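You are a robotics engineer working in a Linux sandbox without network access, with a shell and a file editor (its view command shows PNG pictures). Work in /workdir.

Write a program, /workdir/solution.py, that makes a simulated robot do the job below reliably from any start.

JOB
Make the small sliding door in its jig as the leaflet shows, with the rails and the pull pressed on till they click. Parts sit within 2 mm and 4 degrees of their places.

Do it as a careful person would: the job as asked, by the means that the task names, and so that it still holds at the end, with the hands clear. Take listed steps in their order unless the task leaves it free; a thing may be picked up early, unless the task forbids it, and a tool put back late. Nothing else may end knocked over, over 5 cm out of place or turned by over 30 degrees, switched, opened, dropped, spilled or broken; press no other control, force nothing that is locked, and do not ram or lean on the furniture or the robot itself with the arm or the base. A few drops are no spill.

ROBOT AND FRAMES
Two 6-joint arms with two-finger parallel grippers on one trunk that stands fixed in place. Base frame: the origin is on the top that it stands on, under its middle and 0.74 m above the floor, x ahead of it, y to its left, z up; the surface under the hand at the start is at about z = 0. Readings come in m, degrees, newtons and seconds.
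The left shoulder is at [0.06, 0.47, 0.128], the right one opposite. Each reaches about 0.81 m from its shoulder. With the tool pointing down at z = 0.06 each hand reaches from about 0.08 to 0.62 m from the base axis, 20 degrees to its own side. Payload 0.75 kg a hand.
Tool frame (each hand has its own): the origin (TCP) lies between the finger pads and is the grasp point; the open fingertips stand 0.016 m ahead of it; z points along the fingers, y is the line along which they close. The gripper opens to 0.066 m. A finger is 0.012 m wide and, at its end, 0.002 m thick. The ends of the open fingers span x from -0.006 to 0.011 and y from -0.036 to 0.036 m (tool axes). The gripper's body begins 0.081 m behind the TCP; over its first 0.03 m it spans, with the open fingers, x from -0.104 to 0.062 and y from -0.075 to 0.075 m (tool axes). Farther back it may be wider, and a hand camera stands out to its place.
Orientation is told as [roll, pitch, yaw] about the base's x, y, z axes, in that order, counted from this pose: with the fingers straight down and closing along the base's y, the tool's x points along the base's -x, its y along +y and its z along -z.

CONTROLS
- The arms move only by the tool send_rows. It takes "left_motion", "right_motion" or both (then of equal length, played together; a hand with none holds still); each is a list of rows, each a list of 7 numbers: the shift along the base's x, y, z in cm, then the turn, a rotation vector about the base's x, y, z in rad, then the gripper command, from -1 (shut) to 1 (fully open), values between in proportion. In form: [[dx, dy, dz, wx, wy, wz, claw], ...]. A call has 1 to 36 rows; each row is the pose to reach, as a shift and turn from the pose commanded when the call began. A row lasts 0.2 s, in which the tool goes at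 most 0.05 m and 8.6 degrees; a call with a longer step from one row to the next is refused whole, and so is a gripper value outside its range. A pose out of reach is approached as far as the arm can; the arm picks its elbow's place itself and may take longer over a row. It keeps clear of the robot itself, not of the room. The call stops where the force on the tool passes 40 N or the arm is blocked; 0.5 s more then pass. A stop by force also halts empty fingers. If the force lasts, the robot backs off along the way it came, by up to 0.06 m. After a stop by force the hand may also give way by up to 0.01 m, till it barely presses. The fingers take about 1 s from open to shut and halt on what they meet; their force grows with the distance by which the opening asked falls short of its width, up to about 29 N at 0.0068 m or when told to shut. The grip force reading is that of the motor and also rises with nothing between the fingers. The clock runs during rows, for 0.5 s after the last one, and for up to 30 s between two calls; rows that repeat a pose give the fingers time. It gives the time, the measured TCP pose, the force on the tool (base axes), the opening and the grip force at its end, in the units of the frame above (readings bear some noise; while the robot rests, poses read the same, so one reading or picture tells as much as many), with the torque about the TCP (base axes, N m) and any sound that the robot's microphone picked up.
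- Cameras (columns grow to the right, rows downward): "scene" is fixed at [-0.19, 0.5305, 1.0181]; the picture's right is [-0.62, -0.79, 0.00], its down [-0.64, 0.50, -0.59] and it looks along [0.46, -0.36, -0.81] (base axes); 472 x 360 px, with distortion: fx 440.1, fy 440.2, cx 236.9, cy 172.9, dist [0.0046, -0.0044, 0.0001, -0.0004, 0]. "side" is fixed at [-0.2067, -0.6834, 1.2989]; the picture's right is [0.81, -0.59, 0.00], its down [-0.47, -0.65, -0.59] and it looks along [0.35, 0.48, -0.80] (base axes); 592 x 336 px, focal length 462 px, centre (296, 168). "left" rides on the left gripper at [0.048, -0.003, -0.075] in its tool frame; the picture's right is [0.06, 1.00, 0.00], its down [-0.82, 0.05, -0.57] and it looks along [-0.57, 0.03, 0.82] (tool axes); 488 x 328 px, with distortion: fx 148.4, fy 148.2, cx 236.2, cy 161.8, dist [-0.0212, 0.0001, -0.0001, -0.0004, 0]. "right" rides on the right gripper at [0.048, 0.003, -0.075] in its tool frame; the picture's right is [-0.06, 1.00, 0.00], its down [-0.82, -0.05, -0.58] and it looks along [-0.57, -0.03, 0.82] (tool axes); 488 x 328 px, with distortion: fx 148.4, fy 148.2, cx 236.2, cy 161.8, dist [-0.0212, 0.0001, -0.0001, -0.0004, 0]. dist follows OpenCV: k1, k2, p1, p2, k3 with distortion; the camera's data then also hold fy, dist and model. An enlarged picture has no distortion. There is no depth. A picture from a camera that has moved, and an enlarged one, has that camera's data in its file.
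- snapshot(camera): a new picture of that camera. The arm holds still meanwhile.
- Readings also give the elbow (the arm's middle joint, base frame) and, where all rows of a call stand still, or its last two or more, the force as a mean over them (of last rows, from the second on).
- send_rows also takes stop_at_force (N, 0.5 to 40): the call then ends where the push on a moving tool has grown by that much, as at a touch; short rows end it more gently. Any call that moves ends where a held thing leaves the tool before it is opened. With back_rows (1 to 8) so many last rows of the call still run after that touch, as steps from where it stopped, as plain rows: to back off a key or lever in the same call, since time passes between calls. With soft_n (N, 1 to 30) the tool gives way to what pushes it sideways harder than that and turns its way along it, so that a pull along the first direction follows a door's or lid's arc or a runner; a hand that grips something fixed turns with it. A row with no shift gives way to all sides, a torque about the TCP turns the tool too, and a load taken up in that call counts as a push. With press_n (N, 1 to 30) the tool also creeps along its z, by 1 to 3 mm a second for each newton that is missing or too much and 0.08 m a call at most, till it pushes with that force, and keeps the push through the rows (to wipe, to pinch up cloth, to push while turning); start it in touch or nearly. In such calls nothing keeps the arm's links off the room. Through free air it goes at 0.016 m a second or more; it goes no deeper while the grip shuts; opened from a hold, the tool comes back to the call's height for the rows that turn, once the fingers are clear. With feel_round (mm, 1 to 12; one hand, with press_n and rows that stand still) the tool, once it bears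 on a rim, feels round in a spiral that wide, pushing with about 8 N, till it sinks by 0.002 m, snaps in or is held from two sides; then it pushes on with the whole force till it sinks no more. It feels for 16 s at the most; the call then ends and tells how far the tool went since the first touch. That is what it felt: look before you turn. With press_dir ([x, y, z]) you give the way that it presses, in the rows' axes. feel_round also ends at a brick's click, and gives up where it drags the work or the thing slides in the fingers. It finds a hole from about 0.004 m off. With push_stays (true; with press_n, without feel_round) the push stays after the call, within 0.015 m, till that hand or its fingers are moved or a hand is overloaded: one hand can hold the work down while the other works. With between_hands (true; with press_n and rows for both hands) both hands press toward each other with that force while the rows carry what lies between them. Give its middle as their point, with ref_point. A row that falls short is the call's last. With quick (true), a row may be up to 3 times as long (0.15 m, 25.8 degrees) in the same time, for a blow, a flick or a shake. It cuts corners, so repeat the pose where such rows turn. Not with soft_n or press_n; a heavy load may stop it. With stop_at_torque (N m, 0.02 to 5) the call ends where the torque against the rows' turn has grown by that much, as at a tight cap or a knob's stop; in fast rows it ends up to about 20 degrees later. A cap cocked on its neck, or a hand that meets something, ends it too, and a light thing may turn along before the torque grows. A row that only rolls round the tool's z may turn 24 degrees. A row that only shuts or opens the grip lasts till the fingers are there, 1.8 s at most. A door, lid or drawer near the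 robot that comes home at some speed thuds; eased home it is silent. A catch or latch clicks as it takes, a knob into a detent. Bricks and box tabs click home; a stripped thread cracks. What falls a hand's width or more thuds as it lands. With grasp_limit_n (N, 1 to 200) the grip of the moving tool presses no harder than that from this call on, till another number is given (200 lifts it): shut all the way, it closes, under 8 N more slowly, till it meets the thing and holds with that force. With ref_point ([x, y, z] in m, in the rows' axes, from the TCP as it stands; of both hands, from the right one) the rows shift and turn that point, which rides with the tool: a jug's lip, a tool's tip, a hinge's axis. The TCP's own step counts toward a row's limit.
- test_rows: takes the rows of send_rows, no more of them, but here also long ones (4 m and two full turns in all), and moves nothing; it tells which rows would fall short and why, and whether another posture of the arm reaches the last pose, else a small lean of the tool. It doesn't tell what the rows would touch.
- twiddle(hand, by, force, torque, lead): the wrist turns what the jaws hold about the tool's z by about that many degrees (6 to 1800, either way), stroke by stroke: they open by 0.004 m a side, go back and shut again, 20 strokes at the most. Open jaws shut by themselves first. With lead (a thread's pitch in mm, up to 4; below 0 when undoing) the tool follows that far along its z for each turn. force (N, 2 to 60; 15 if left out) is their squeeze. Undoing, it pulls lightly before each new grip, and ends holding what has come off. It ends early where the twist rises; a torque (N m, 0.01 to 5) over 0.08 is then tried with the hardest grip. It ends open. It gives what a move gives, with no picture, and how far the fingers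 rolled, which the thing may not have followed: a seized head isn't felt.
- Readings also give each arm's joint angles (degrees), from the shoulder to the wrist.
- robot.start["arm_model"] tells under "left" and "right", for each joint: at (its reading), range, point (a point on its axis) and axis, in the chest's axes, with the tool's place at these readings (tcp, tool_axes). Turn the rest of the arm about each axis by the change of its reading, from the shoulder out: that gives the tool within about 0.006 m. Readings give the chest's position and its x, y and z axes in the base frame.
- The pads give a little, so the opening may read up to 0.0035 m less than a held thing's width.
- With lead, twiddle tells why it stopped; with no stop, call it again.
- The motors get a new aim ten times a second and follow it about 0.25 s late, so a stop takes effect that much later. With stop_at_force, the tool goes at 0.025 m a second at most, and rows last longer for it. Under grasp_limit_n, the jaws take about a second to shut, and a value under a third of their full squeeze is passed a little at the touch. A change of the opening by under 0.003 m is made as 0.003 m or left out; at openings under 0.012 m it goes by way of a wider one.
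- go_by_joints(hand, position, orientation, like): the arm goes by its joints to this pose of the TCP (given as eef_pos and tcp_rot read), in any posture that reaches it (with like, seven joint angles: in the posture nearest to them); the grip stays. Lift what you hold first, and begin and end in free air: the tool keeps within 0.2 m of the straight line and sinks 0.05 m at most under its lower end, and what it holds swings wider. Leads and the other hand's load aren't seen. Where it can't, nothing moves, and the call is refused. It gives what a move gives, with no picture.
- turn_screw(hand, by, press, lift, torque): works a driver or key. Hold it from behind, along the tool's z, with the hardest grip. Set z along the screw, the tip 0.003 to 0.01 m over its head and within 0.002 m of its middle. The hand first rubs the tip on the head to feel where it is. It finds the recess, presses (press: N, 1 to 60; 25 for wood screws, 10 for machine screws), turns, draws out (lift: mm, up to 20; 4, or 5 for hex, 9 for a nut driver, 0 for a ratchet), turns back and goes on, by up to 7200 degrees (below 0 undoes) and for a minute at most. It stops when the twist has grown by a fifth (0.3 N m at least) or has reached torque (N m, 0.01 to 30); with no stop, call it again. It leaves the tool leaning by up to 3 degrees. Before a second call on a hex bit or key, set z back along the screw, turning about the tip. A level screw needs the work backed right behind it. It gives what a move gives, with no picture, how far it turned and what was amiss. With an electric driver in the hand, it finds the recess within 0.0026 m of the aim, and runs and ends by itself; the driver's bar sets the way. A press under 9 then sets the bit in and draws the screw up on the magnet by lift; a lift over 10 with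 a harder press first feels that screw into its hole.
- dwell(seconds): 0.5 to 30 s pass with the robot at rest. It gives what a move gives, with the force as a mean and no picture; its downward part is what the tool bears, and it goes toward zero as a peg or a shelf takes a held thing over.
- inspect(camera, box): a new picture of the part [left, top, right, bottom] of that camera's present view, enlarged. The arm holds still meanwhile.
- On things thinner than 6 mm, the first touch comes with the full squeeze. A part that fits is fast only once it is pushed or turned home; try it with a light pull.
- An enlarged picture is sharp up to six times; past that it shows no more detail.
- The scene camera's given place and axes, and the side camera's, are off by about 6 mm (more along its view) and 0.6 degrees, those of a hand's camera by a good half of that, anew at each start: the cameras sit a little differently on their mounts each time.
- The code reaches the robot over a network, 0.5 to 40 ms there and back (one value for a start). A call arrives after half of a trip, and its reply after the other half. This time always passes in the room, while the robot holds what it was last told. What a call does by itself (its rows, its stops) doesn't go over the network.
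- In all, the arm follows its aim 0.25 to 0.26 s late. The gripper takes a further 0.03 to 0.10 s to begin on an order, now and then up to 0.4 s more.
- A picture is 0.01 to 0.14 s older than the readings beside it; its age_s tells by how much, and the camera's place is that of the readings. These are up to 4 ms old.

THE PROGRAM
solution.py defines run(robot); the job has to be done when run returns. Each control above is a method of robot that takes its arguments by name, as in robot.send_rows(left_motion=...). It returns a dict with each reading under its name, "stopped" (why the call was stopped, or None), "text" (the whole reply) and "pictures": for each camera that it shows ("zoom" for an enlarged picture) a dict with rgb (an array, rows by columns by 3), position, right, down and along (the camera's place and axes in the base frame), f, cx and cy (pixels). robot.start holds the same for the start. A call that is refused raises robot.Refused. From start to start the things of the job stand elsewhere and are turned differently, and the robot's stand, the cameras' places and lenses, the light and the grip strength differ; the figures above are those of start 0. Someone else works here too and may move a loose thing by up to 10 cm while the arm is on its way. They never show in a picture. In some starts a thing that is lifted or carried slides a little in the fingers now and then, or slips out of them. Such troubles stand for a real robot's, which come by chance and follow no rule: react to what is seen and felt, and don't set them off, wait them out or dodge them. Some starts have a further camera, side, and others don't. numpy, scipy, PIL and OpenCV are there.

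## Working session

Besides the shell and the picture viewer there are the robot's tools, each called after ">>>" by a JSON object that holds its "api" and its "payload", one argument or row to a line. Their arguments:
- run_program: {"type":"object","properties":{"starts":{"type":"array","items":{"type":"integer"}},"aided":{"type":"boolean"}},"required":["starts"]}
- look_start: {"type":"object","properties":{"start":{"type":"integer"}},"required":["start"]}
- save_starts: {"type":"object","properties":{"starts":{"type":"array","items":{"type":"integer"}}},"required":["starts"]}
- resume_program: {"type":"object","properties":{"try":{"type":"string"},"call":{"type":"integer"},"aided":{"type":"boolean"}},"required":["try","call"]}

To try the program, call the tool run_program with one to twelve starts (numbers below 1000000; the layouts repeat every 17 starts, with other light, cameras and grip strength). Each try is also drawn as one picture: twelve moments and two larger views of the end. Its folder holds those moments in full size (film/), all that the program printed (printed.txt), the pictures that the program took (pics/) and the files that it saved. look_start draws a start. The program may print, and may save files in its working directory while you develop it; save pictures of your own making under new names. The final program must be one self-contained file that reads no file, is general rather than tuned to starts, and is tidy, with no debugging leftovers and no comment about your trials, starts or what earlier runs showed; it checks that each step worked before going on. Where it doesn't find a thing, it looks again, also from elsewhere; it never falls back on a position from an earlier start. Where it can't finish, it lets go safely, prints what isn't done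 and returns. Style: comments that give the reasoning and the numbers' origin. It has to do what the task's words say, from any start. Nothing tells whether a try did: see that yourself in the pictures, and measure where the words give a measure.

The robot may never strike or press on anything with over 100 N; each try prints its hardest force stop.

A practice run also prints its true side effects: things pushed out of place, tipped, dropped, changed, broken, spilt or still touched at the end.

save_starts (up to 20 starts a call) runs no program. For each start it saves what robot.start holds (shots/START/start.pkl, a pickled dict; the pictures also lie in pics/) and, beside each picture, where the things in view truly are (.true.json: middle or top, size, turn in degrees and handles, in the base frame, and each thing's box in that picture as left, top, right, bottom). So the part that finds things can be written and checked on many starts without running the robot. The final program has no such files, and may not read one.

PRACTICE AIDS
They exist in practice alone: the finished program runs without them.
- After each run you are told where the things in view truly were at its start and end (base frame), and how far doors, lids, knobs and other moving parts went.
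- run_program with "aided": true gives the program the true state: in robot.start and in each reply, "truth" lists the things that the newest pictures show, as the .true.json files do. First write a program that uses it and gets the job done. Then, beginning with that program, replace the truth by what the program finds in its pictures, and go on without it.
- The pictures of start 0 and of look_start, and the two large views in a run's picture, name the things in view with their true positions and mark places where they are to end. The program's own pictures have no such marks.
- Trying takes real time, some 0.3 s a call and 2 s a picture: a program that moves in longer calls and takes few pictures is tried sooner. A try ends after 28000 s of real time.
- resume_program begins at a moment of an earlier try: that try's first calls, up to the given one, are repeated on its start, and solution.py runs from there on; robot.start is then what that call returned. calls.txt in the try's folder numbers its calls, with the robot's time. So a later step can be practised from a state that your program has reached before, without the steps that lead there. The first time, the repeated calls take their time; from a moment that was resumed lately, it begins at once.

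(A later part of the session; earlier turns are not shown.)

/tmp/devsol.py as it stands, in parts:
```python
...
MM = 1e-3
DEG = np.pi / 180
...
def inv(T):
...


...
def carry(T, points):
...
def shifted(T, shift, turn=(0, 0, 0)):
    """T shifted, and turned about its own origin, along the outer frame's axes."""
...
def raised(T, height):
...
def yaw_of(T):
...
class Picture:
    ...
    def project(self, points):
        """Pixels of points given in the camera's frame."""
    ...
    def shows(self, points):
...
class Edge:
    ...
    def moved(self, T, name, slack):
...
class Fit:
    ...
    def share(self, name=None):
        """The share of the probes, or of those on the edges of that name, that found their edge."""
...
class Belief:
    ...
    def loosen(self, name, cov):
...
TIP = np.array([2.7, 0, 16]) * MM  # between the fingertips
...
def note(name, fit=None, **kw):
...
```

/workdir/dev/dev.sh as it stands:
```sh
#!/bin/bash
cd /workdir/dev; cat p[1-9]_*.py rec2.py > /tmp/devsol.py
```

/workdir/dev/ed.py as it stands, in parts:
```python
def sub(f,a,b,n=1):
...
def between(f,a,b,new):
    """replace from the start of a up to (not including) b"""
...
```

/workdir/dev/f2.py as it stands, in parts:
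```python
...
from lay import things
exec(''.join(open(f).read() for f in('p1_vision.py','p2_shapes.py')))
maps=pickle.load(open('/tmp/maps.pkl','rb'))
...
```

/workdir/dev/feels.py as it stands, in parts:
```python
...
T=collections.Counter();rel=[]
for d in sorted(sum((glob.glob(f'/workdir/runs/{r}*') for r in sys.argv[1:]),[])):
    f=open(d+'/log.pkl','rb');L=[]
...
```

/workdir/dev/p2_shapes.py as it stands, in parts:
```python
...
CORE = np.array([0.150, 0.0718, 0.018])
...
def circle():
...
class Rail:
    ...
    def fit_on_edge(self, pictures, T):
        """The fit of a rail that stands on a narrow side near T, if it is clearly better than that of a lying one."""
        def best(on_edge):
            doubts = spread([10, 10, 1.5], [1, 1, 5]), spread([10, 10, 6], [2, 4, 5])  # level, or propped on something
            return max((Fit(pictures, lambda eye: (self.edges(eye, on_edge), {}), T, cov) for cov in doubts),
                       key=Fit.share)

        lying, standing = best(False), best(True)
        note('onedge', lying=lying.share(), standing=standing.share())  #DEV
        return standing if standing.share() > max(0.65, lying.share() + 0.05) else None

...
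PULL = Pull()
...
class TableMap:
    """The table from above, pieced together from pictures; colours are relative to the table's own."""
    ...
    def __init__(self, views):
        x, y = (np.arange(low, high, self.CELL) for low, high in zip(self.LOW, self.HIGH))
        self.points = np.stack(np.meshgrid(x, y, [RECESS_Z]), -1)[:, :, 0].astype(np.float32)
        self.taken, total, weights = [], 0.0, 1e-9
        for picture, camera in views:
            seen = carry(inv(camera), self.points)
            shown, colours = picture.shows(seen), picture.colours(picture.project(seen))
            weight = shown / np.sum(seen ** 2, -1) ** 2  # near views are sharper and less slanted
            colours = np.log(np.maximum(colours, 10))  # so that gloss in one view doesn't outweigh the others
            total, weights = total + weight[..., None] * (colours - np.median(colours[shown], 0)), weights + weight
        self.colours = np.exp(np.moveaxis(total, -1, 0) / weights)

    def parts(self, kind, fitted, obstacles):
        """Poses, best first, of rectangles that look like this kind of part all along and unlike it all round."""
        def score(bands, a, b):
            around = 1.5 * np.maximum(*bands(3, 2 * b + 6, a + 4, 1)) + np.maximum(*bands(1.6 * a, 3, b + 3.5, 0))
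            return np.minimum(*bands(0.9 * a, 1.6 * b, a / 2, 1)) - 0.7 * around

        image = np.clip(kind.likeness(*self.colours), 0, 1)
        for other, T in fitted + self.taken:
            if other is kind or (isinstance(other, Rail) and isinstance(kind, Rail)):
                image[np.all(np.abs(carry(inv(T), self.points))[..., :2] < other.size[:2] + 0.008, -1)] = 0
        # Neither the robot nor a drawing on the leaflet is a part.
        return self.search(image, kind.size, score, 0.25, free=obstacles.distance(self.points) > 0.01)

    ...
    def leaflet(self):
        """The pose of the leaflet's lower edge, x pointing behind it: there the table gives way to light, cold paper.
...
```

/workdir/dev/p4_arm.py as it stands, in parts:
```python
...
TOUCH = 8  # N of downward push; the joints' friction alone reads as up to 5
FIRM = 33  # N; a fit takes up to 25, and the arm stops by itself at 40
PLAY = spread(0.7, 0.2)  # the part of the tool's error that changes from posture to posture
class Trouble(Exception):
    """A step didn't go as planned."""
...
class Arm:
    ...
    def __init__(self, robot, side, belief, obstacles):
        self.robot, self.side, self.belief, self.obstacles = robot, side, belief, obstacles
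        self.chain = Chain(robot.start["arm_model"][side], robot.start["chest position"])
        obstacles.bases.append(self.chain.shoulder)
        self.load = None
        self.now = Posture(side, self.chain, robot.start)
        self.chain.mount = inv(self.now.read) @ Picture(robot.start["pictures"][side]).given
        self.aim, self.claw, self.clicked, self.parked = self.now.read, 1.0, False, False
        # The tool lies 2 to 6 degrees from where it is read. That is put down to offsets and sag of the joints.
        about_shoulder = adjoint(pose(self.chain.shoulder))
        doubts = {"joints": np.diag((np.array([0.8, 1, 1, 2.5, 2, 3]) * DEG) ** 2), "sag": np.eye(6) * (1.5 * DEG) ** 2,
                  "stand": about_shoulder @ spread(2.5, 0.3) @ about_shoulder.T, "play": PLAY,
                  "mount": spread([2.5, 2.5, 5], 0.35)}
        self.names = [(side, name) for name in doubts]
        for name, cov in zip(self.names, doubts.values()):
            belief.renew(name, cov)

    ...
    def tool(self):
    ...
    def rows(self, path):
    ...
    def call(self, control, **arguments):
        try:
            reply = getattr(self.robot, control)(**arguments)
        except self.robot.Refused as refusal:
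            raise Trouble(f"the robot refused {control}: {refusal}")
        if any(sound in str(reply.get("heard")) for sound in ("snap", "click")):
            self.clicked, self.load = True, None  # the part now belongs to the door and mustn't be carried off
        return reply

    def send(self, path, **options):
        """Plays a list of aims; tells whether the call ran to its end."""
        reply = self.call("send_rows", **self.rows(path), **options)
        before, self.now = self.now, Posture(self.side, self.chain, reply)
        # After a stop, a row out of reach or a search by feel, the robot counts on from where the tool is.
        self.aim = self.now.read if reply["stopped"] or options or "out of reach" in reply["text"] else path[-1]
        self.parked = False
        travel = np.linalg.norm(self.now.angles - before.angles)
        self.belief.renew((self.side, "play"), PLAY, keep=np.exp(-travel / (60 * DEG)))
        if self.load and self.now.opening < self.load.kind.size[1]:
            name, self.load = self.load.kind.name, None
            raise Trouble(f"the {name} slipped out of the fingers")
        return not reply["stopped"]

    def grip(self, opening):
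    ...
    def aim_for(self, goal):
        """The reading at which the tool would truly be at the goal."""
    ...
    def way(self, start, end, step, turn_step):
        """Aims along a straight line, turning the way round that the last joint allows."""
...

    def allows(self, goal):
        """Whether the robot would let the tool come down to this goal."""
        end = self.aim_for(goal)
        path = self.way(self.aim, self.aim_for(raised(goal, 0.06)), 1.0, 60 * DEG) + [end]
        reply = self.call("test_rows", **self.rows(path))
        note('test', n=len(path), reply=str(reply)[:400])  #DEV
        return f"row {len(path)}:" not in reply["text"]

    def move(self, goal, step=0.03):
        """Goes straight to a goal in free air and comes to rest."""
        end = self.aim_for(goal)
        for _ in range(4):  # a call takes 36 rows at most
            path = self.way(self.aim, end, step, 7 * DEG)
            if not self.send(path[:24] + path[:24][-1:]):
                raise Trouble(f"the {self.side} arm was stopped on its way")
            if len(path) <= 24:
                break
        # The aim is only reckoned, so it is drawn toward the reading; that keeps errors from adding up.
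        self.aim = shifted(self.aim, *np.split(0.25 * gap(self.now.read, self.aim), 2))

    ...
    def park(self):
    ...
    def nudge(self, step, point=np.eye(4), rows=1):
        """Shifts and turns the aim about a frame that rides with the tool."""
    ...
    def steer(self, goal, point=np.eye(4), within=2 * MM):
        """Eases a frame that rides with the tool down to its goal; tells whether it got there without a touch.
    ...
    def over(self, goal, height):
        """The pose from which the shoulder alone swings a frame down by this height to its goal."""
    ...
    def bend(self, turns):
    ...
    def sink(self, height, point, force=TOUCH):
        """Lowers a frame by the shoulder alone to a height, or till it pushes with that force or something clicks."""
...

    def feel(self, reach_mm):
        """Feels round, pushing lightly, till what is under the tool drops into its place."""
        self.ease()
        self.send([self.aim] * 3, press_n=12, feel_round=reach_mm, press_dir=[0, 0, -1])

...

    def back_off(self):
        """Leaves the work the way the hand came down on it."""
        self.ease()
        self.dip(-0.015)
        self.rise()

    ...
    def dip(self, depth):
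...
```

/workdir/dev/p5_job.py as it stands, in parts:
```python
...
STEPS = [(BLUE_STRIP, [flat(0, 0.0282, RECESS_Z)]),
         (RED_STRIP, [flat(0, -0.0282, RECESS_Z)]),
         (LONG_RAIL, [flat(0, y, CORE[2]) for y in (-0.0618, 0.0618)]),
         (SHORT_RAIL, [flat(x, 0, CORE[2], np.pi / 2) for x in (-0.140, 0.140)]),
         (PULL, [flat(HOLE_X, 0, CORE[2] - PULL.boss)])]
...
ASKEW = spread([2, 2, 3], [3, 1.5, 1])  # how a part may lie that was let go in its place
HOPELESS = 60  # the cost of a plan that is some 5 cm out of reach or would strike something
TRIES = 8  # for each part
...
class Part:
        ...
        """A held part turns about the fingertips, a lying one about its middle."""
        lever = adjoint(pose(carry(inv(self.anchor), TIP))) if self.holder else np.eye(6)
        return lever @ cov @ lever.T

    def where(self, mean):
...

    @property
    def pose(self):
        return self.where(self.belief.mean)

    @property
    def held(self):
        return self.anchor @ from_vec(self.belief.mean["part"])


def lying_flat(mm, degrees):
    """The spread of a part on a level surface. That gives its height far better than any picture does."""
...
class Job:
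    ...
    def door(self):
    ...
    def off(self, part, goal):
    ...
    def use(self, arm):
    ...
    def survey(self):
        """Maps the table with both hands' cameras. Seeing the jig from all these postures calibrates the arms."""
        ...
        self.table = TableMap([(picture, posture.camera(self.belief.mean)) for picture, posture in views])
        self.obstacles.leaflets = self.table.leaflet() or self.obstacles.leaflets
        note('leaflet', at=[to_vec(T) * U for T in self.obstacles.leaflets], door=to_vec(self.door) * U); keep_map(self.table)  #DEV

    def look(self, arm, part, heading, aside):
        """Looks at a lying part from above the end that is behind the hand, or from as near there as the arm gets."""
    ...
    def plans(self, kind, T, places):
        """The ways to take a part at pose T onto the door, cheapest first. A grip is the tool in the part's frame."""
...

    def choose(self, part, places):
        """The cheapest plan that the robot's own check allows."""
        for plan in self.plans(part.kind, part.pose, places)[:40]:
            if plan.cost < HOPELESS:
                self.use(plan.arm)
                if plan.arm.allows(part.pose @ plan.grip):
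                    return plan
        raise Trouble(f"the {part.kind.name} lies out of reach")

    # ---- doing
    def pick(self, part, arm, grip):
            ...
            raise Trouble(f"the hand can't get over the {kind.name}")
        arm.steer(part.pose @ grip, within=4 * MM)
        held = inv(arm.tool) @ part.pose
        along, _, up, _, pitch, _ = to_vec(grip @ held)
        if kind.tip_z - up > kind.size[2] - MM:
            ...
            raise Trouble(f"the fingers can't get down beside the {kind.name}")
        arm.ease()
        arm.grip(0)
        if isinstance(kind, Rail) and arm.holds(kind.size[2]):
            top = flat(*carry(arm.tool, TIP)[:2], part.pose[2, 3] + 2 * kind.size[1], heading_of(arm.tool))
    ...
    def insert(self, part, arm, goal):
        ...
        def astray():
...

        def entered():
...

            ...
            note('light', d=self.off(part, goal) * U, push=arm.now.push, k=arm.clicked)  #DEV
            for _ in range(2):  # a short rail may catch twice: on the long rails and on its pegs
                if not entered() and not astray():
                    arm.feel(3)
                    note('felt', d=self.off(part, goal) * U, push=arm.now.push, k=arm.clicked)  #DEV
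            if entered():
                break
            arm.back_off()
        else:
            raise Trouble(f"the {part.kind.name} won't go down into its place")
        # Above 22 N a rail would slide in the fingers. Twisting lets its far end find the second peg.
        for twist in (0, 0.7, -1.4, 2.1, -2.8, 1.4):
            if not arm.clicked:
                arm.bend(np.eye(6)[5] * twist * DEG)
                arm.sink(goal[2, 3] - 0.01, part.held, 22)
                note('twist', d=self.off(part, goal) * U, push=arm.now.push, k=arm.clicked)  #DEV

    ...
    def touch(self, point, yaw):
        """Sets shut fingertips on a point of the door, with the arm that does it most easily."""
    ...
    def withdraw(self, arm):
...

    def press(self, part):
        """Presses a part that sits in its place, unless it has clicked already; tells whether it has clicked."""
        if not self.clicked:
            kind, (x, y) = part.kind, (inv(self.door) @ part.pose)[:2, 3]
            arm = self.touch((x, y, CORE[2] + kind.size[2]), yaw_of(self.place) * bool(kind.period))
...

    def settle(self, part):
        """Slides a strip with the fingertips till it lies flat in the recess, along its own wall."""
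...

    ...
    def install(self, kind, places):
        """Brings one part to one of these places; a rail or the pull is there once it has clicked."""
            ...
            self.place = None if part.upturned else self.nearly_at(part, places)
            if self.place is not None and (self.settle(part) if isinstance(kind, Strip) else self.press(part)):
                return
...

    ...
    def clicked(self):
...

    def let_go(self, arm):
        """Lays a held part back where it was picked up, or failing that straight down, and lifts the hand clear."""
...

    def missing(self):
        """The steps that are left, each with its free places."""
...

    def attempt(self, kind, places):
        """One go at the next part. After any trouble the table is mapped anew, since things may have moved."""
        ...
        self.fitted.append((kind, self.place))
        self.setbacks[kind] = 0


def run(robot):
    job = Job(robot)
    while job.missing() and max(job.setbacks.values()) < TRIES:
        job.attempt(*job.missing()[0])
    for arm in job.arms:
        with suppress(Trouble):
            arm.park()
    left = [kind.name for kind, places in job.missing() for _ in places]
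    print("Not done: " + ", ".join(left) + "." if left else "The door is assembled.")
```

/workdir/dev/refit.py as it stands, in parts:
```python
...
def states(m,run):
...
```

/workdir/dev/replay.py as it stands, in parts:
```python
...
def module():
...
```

```bash
cd /workdir/dev; mkdir -p old/v8; cp -n p[1-5]_*.py old/v8/; cp old/v8/p[1-5]_*.py .; python - <<'EOF'
from ed import *
f='p4_arm.py'
sub(f,'''        self.aim, self.claw, self.clicked, self.parked = self.now.read, 1.0, False, False
''','''        self.aim, self.claw, self.parked = self.now.read, 1.0, False
        self.clicked, self.clicks = False, 0  # whether the present part has clicked, and how many parts have in all
''')
between(f,'        if any(sound in str','        return reply\n','''        heard = str(reply.get("heard"))
        if "snap" in heard or "click" in heard:  # the part now belongs to the door and mustn't be carried off
            self.clicked, self.clicks, self.load = True, self.clicks + 1, None
        if "pop" in heard:  # a part has come off again
            self.clicked, self.clicks = False, self.clicks - 1
''')
sub(f,'''        # After a stop, a row out of reach or a search by feel, the robot counts on from where the tool is.
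        self.aim = self.now.read if reply["stopped"] or options or "out of reach" in reply["text"] else path[-1]
''','''        # After a stop or a row out of reach, the robot counts on from where the tool is.
        self.aim = self.now.read if reply["stopped"] or "out of reach" in reply["text"] else path[-1]
''')
between(f,'    def allows(self','    def move(self','''    def allows(self, goal, room):
        """Whether the robot would let the tool come down to this goal, with that much room all round the last 4 cm."""
        around = [shifted(goal, shift) for shift in itertools.product((-room, room), (-room, room), (0.04, 0))]
        last = [self.aim_for(T) for T in (around if room else [goal])]
        path = self.way(self.aim, self.aim_for(raised(goal, 0.06)), 1.0, 60 * DEG)
        reply = self.call("test_rows", **self.rows(path + last))
        note('test', n=len(path), room=room, reply=reply["text"][:600].replace('\\n', ' '))  #DEV
        return not any(f"row {len(path) + 1 + n}:" in reply["text"] for n in range(len(last)))

''')
between(f,'    def feel(self','    def back_off','''    def feel(self, reach_mm, needless):
        """Feels round, pushing lightly, till what is under the tool drops into its place."""
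        if not needless():
            self.ease()  # a part that only jams drops in as soon as the push is off
        if not needless():
            self.send([self.aim] * 3, press_n=12, feel_round=reach_mm, press_dir=[0, 0, -1])
            note('felt', F=self.now.force, k=self.clicked)  #DEV
            # A search that finds nothing leaves the commanded pose centimetres off, and only the force tells where.
            self.ease()
            self.aim = self.now.read

    def ease(self):
        """Takes the push and the sideways strain off; else the hand would jump on letting go, and take things along."""
        for _ in range(30):
            aside = np.linalg.norm(self.now.force[:2])
            if aside > max(4.5, 0.6 * self.now.push):  # a push from the shoulder slants by up to 30 degrees anyway
                note('relax', F=self.now.force, push=self.now.push, at=self.tool[:3, 3] * 1000)  #DEV
                self.nudge([*self.now.force[:2] / aside * 3 * MM, 0, 0, 0, 0])
            elif self.now.push > 4:
                self.dip(-2 * MM)
            else:
                return

''')
f='p5_job.py'
between(f,'    def choose(self','        raise Trouble(f"the {part.kind.name} lies out','''    def choose(self, part, places):
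        """The cheapest plan that the robot's own check allows; one that leaves no room for 5 mm of error costs more."""
        options = [(plan.cost + 4 * (not room), room, plan) for plan in self.plans(part.kind, part.pose, places)[:40]
                   for room in (5 * MM, 0) if plan.cost < HOPELESS]
        for _, room, plan in sorted(options, key=lambda option: option[0]):
            self.use(plan.arm)
            if plan.arm.allows(part.pose @ plan.grip, room):
                return plan
''')
sub(f,'''        arm.steer(part.pose @ grip, within=4 * MM)
''','''        arm.steer(part.pose @ grip, within=4 * MM)
        arm.ease()
''')
sub(f,'''        arm.ease()
        arm.grip(0)
        if isinstance''','''        arm.grip(0)
        if isinstance''')
between(f,'            for _ in range(2):  # a short rail may','                arm.bend(np.eye(6)[5]','''            for _ in range(2):  # a short rail may catch twice: on the long rails and on its pegs
                arm.feel(3, lambda: entered() or astray())
            on_pegs = entered()  # judged before the harder push, under which the rail may shift in the fingers
            note('light', d=self.off(part, goal) * U, push=arm.now.push, k=arm.clicked)  #DEV
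            if not astray():
                arm.sink(goal[2, 3] - 0.01, part.held, IN_GRIP)
            if on_pegs or arm.clicked:
                break
            arm.back_off()
        else:
            raise Trouble(f"the {part.kind.name} won't go down into its place")
        for twist in (0.7, -1.4, 2.1, -2.8, 1.4):  # lets the far end find the second peg
            if not arm.clicked:
''')
sub(f,"arm.sink(goal[2, 3] - 0.01, part.held, 22)","arm.sink(goal[2, 3] - 0.01, part.held, IN_GRIP)")
sub('p4_arm.py',"FIRM = 33","IN_GRIP = 22  # N; pushed harder, a held rail would slide in the fingers\nFIRM = 33")
between(f,'    def press(self','    def settle(self','''    def press(self, kind, T):
        """Presses on the middle of a part at pose T in the door's frame."""
        def deep_enough():
            # The fingertips stand in the pull's cup. If it has tipped on the hole's rim, they are some 7 mm too high.
            return kind is not PULL or carry(arm.tool, TIP)[2] < CORE[2] - kind.boss + kind.floor_z + 4 * MM

        arm = self.touch((*T[:2, 3], CORE[2] + kind.size[2]), yaw_of(T) * bool(kind.period))
        for _ in range(3):
            arm.feel(6, deep_enough)
            arm.sink(0, pose(TIP))
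        arm.sink(0, pose(TIP), FIRM)
        note('pressed', at=carry(inv(self.door @ T) @ arm.tool, TIP) * 1000, push=arm.now.push, k=arm.clicked)  #DEV
        self.withdraw(arm)

    def fasten(self, part):
        """Presses a part that sits in its place, unless it has clicked already; tells whether it has clicked."""
        if not self.clicked:
            self.press(part.kind, inv(self.door) @ part.pose)
            self.belief.loosen("part", ASKEW)
        return self.clicked

''')
sub(f,"self.press(part)","self.fasten(part)",0)
sub(f,'''        self.obstacles.leaflets = self.table.leaflet() or self.obstacles.leaflets
''','''        self.obstacles.leaflets = self.table.leaflet() or self.obstacles.leaflets
        note('present', of=[f"{kind.name[0]}{'+' if any(np.linalg.norm((place - p)[:3, 3]) < MM for _, p in self.fitted) else '-'}{self.table.likeness(kind, self.door @ place):.2f}" for kind, places in STEPS for place in places])  #DEV
        self.fitted = [(kind, T) for kind, T in self.fitted if self.table.likeness(kind, self.door @ T) > 0.15]
''')
between(f,'def run(robot)',None,'''def run(robot):
    job = Job(robot)
    while job.missing() and max(job.setbacks.values()) < TRIES:
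        job.attempt(*job.missing()[0])
        if not job.missing():
            job.check()
    for arm in job.arms:
        with suppress(Trouble):
            arm.park()
    left = [kind.name for kind, places in job.missing() for _ in places] + ["a part that came loose"] * job.loosened
    print("Not done: " + ", ".join(left) + "." if left else "The door is assembled.")
''')
sub(f,'''        self.setbacks[kind] = 0

''','''        self.setbacks[kind] = 0

    def check(self):
        """Looks the finished door over. A part that was heard to come off may still sit in its place, unclicked."""
        try:
            self.survey()
            for kind, place in self.fitted:
                if self.loosened and not isinstance(kind, Strip):
                    self.listen_anew()
                    self.press(kind, place)
        except Trouble as trouble:
            self.recover(trouble)

''')
between(f,'''    def attempt(self''','''            if not self.clicked:
                self.setbacks''','''    def recover(self, trouble):
        """After any trouble the hands let go, and the table is mapped anew, since things may have moved."""
        print(f"Setback: {trouble}.")
        note('TROUBLE', why=trouble if isinstance(trouble, Trouble) else 'BUG ' + __import__('traceback').format_exc()[-700:].replace('\\n', ' '))  #DEV
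        self.table = None
        for arm in self.arms:
            self.let_go(arm)

    def attempt(self, kind, places):
        """One go at the next part."""
        self.listen_anew()
        try:
            if self.table is None:
                self.survey()
            self.install(kind, places)
        except Exception as trouble:  # whatever went wrong, the hands have to let go safely
            self.recover(trouble)
''')
sub(f,'''    def let_go(self''','''    @property
    def loosened(self):
        """Whether fewer clicks still hold than there are rails and pulls on the door."""
        return sum(arm.clicks for arm in self.arms) < sum(not isinstance(kind, Strip) for kind, _ in self.fitted)

    def listen_anew(self):
        for arm in self.arms:
            arm.clicked = False

    def let_go(self''')
f='p2_shapes.py'
sub(f,"lying.share() + 0.05","lying.share() + 0.12")
between(f,'        self.taken, total, weights = ','    def parts(self','''        self.views, self.taken = views, []
        self.colours = self.colours_at(self.points)

    def colours_at(self, points):
        total, weights = 0.0, 1e-9
        for picture, camera in self.views:
            seen, table = carry(inv(camera), points), carry(inv(camera), self.points[::4, ::4])
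            # Logarithms, so that gloss in one view doesn't outweigh the others.
            colours, usual = (np.log(np.maximum(picture.colours(picture.project(p)), 10)) for p in (seen, table))
            weight = picture.shows(seen) / np.sum(seen ** 2, -1) ** 2  # near views are sharper and less slanted
            total = total + weight[..., None] * (colours - np.median(usual[picture.shows(table)], 0))
            weights = weights + weight
        return np.exp(np.moveaxis(total, -1, 0) / weights)

    def likeness(self, kind, T):
        """From 0 to 1: how much of the top of a part at pose T looks like such a part."""
        top = carry(T, (circle() * 0.75 + (0, 0, 1)) * kind.size)
        return np.clip(kind.likeness(*self.colours_at(top)), 0, 1).mean()

''')
EOF
bash dev.sh; cat > pres.py <<'EOF'
from refit import *
import warnings;warnings.simplefilter('ignore')
m=module();m.note=lambda *a,**k:None;S=collections.defaultdict(list)
for d in sorted(sum((glob.glob(f'/workdir/runs/{r}*') for r in sys.argv[1:]),[])):
    run=os.path.basename(d).replace('_start','_');V=[]
    for label,k,j,arm,part,pics in states(m,run):
        if not(label.startswith('door') and k['n']==1 and arm.tool[2,3]>.18): V=[];continue
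        V.append((pics()[0],arm.camera))
        if len(V)==12:
            t=m.TableMap(V);V=[]
            for kind,places in m.STEPS:
                for place in places: S[kind.name,any(np.linalg.norm((place-p)[:3,3])<1e-3 for _,p in j.fitted)].append((round(float(t.likeness(kind,j.door@place)),2),run,k['pic']))
for (n,on),v in sorted(S.items()):
    v.sort(reverse=not on);print(n,on,len(v),'median',np.median([x[0] for x in v]),*[f'{a}:{b}p{c}' for a,b,c in v[:4]])
EOF
export OMP_NUM_THREADS=1; (timeout 560 python pres.py 020 028 > /tmp/a.txt 2>&1 & timeout 560 python pres.py 021 029 > /tmp/b.txt 2>&1; wait); cut -c1-170 /tmp/a.txt /tmp/b.txt
```

```text
blue strip False 27 median 0.53 1.0:020_64p68 1.0:020_60p101 1.0:020_60p71 0.78:020_59p68
blue strip True 11 median 1.0 1.0:020_57p162 1.0:020_59p565 1.0:020_61p97 1.0:020_62p109
long rail False 64 median 0.01 0.18:028_93p110 0.16:028_93p86 0.12:028_98p119 0.12:028_96p102
long rail True 12 median 0.995 0.9:020_59p565 0.91:028_88p154 0.92:020_57p162 0.92:028_90p150
pull False 38 median 0.0 0.1:020_64p68 0.09:020_60p101 0.08:020_60p71 0.07:020_69p17
red strip False 27 median 0.26 0.63:028_98p68 0.26:020_59p461 0.26:020_59p443 0.26:020_59p425
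red strip True 11 median 0.8 0.69:020_59p565 0.78:028_93p86 0.78:028_93p110 0.8:020_57p162
short rail False 70 median 0.1 0.16:020_60p101 0.15:028_96p102 0.15:028_91p86 0.15:020_59p425
short rail True 6 median 1.0 0.99:020_59p565 1.0:020_57p162 1.0:020_57p162 1.0:028_88p154
blue strip False 12 median 1.0 1.0:029_117p58 1.0:029_101p101 1.0:029_101p68 1.0:021_77p208
blue strip True 34 median 1.0 1.0:021_67p93 1.0:021_67p157 1.0:021_67p211 1.0:021_67p235
long rail False 38 median 0.09 0.13:029_103p110 0.13:021_76p148 0.12:029_107p116 0.12:021_76p121
long rail True 54 median 1.0 0.84:021_76p330 0.86:021_68p141 0.87:021_76p240 0.87:021_76p300
pull False 46 median 0.01 0.22:029_107p40 0.12:029_101p101 0.11:029_101p68 0.09:021_77p208
red strip False 11 median 0.0 0.17:029_101p101 0.0:029_117p58 0.0:029_107p40 0.0:029_101p68
red strip True 35 median 0.79 0.77:021_71p162 0.77:021_71p198 0.77:021_71p238 0.77:021_71p274
short rail False 70 median 0.11 0.63:021_71p238 0.17:021_76p300 0.15:021_68p101 0.14:029_117p125
short rail True 22 median 1.0 0.1:029_118p162 1.0:021_67p157 1.0:021_67p211 1.0:021_67p211
```

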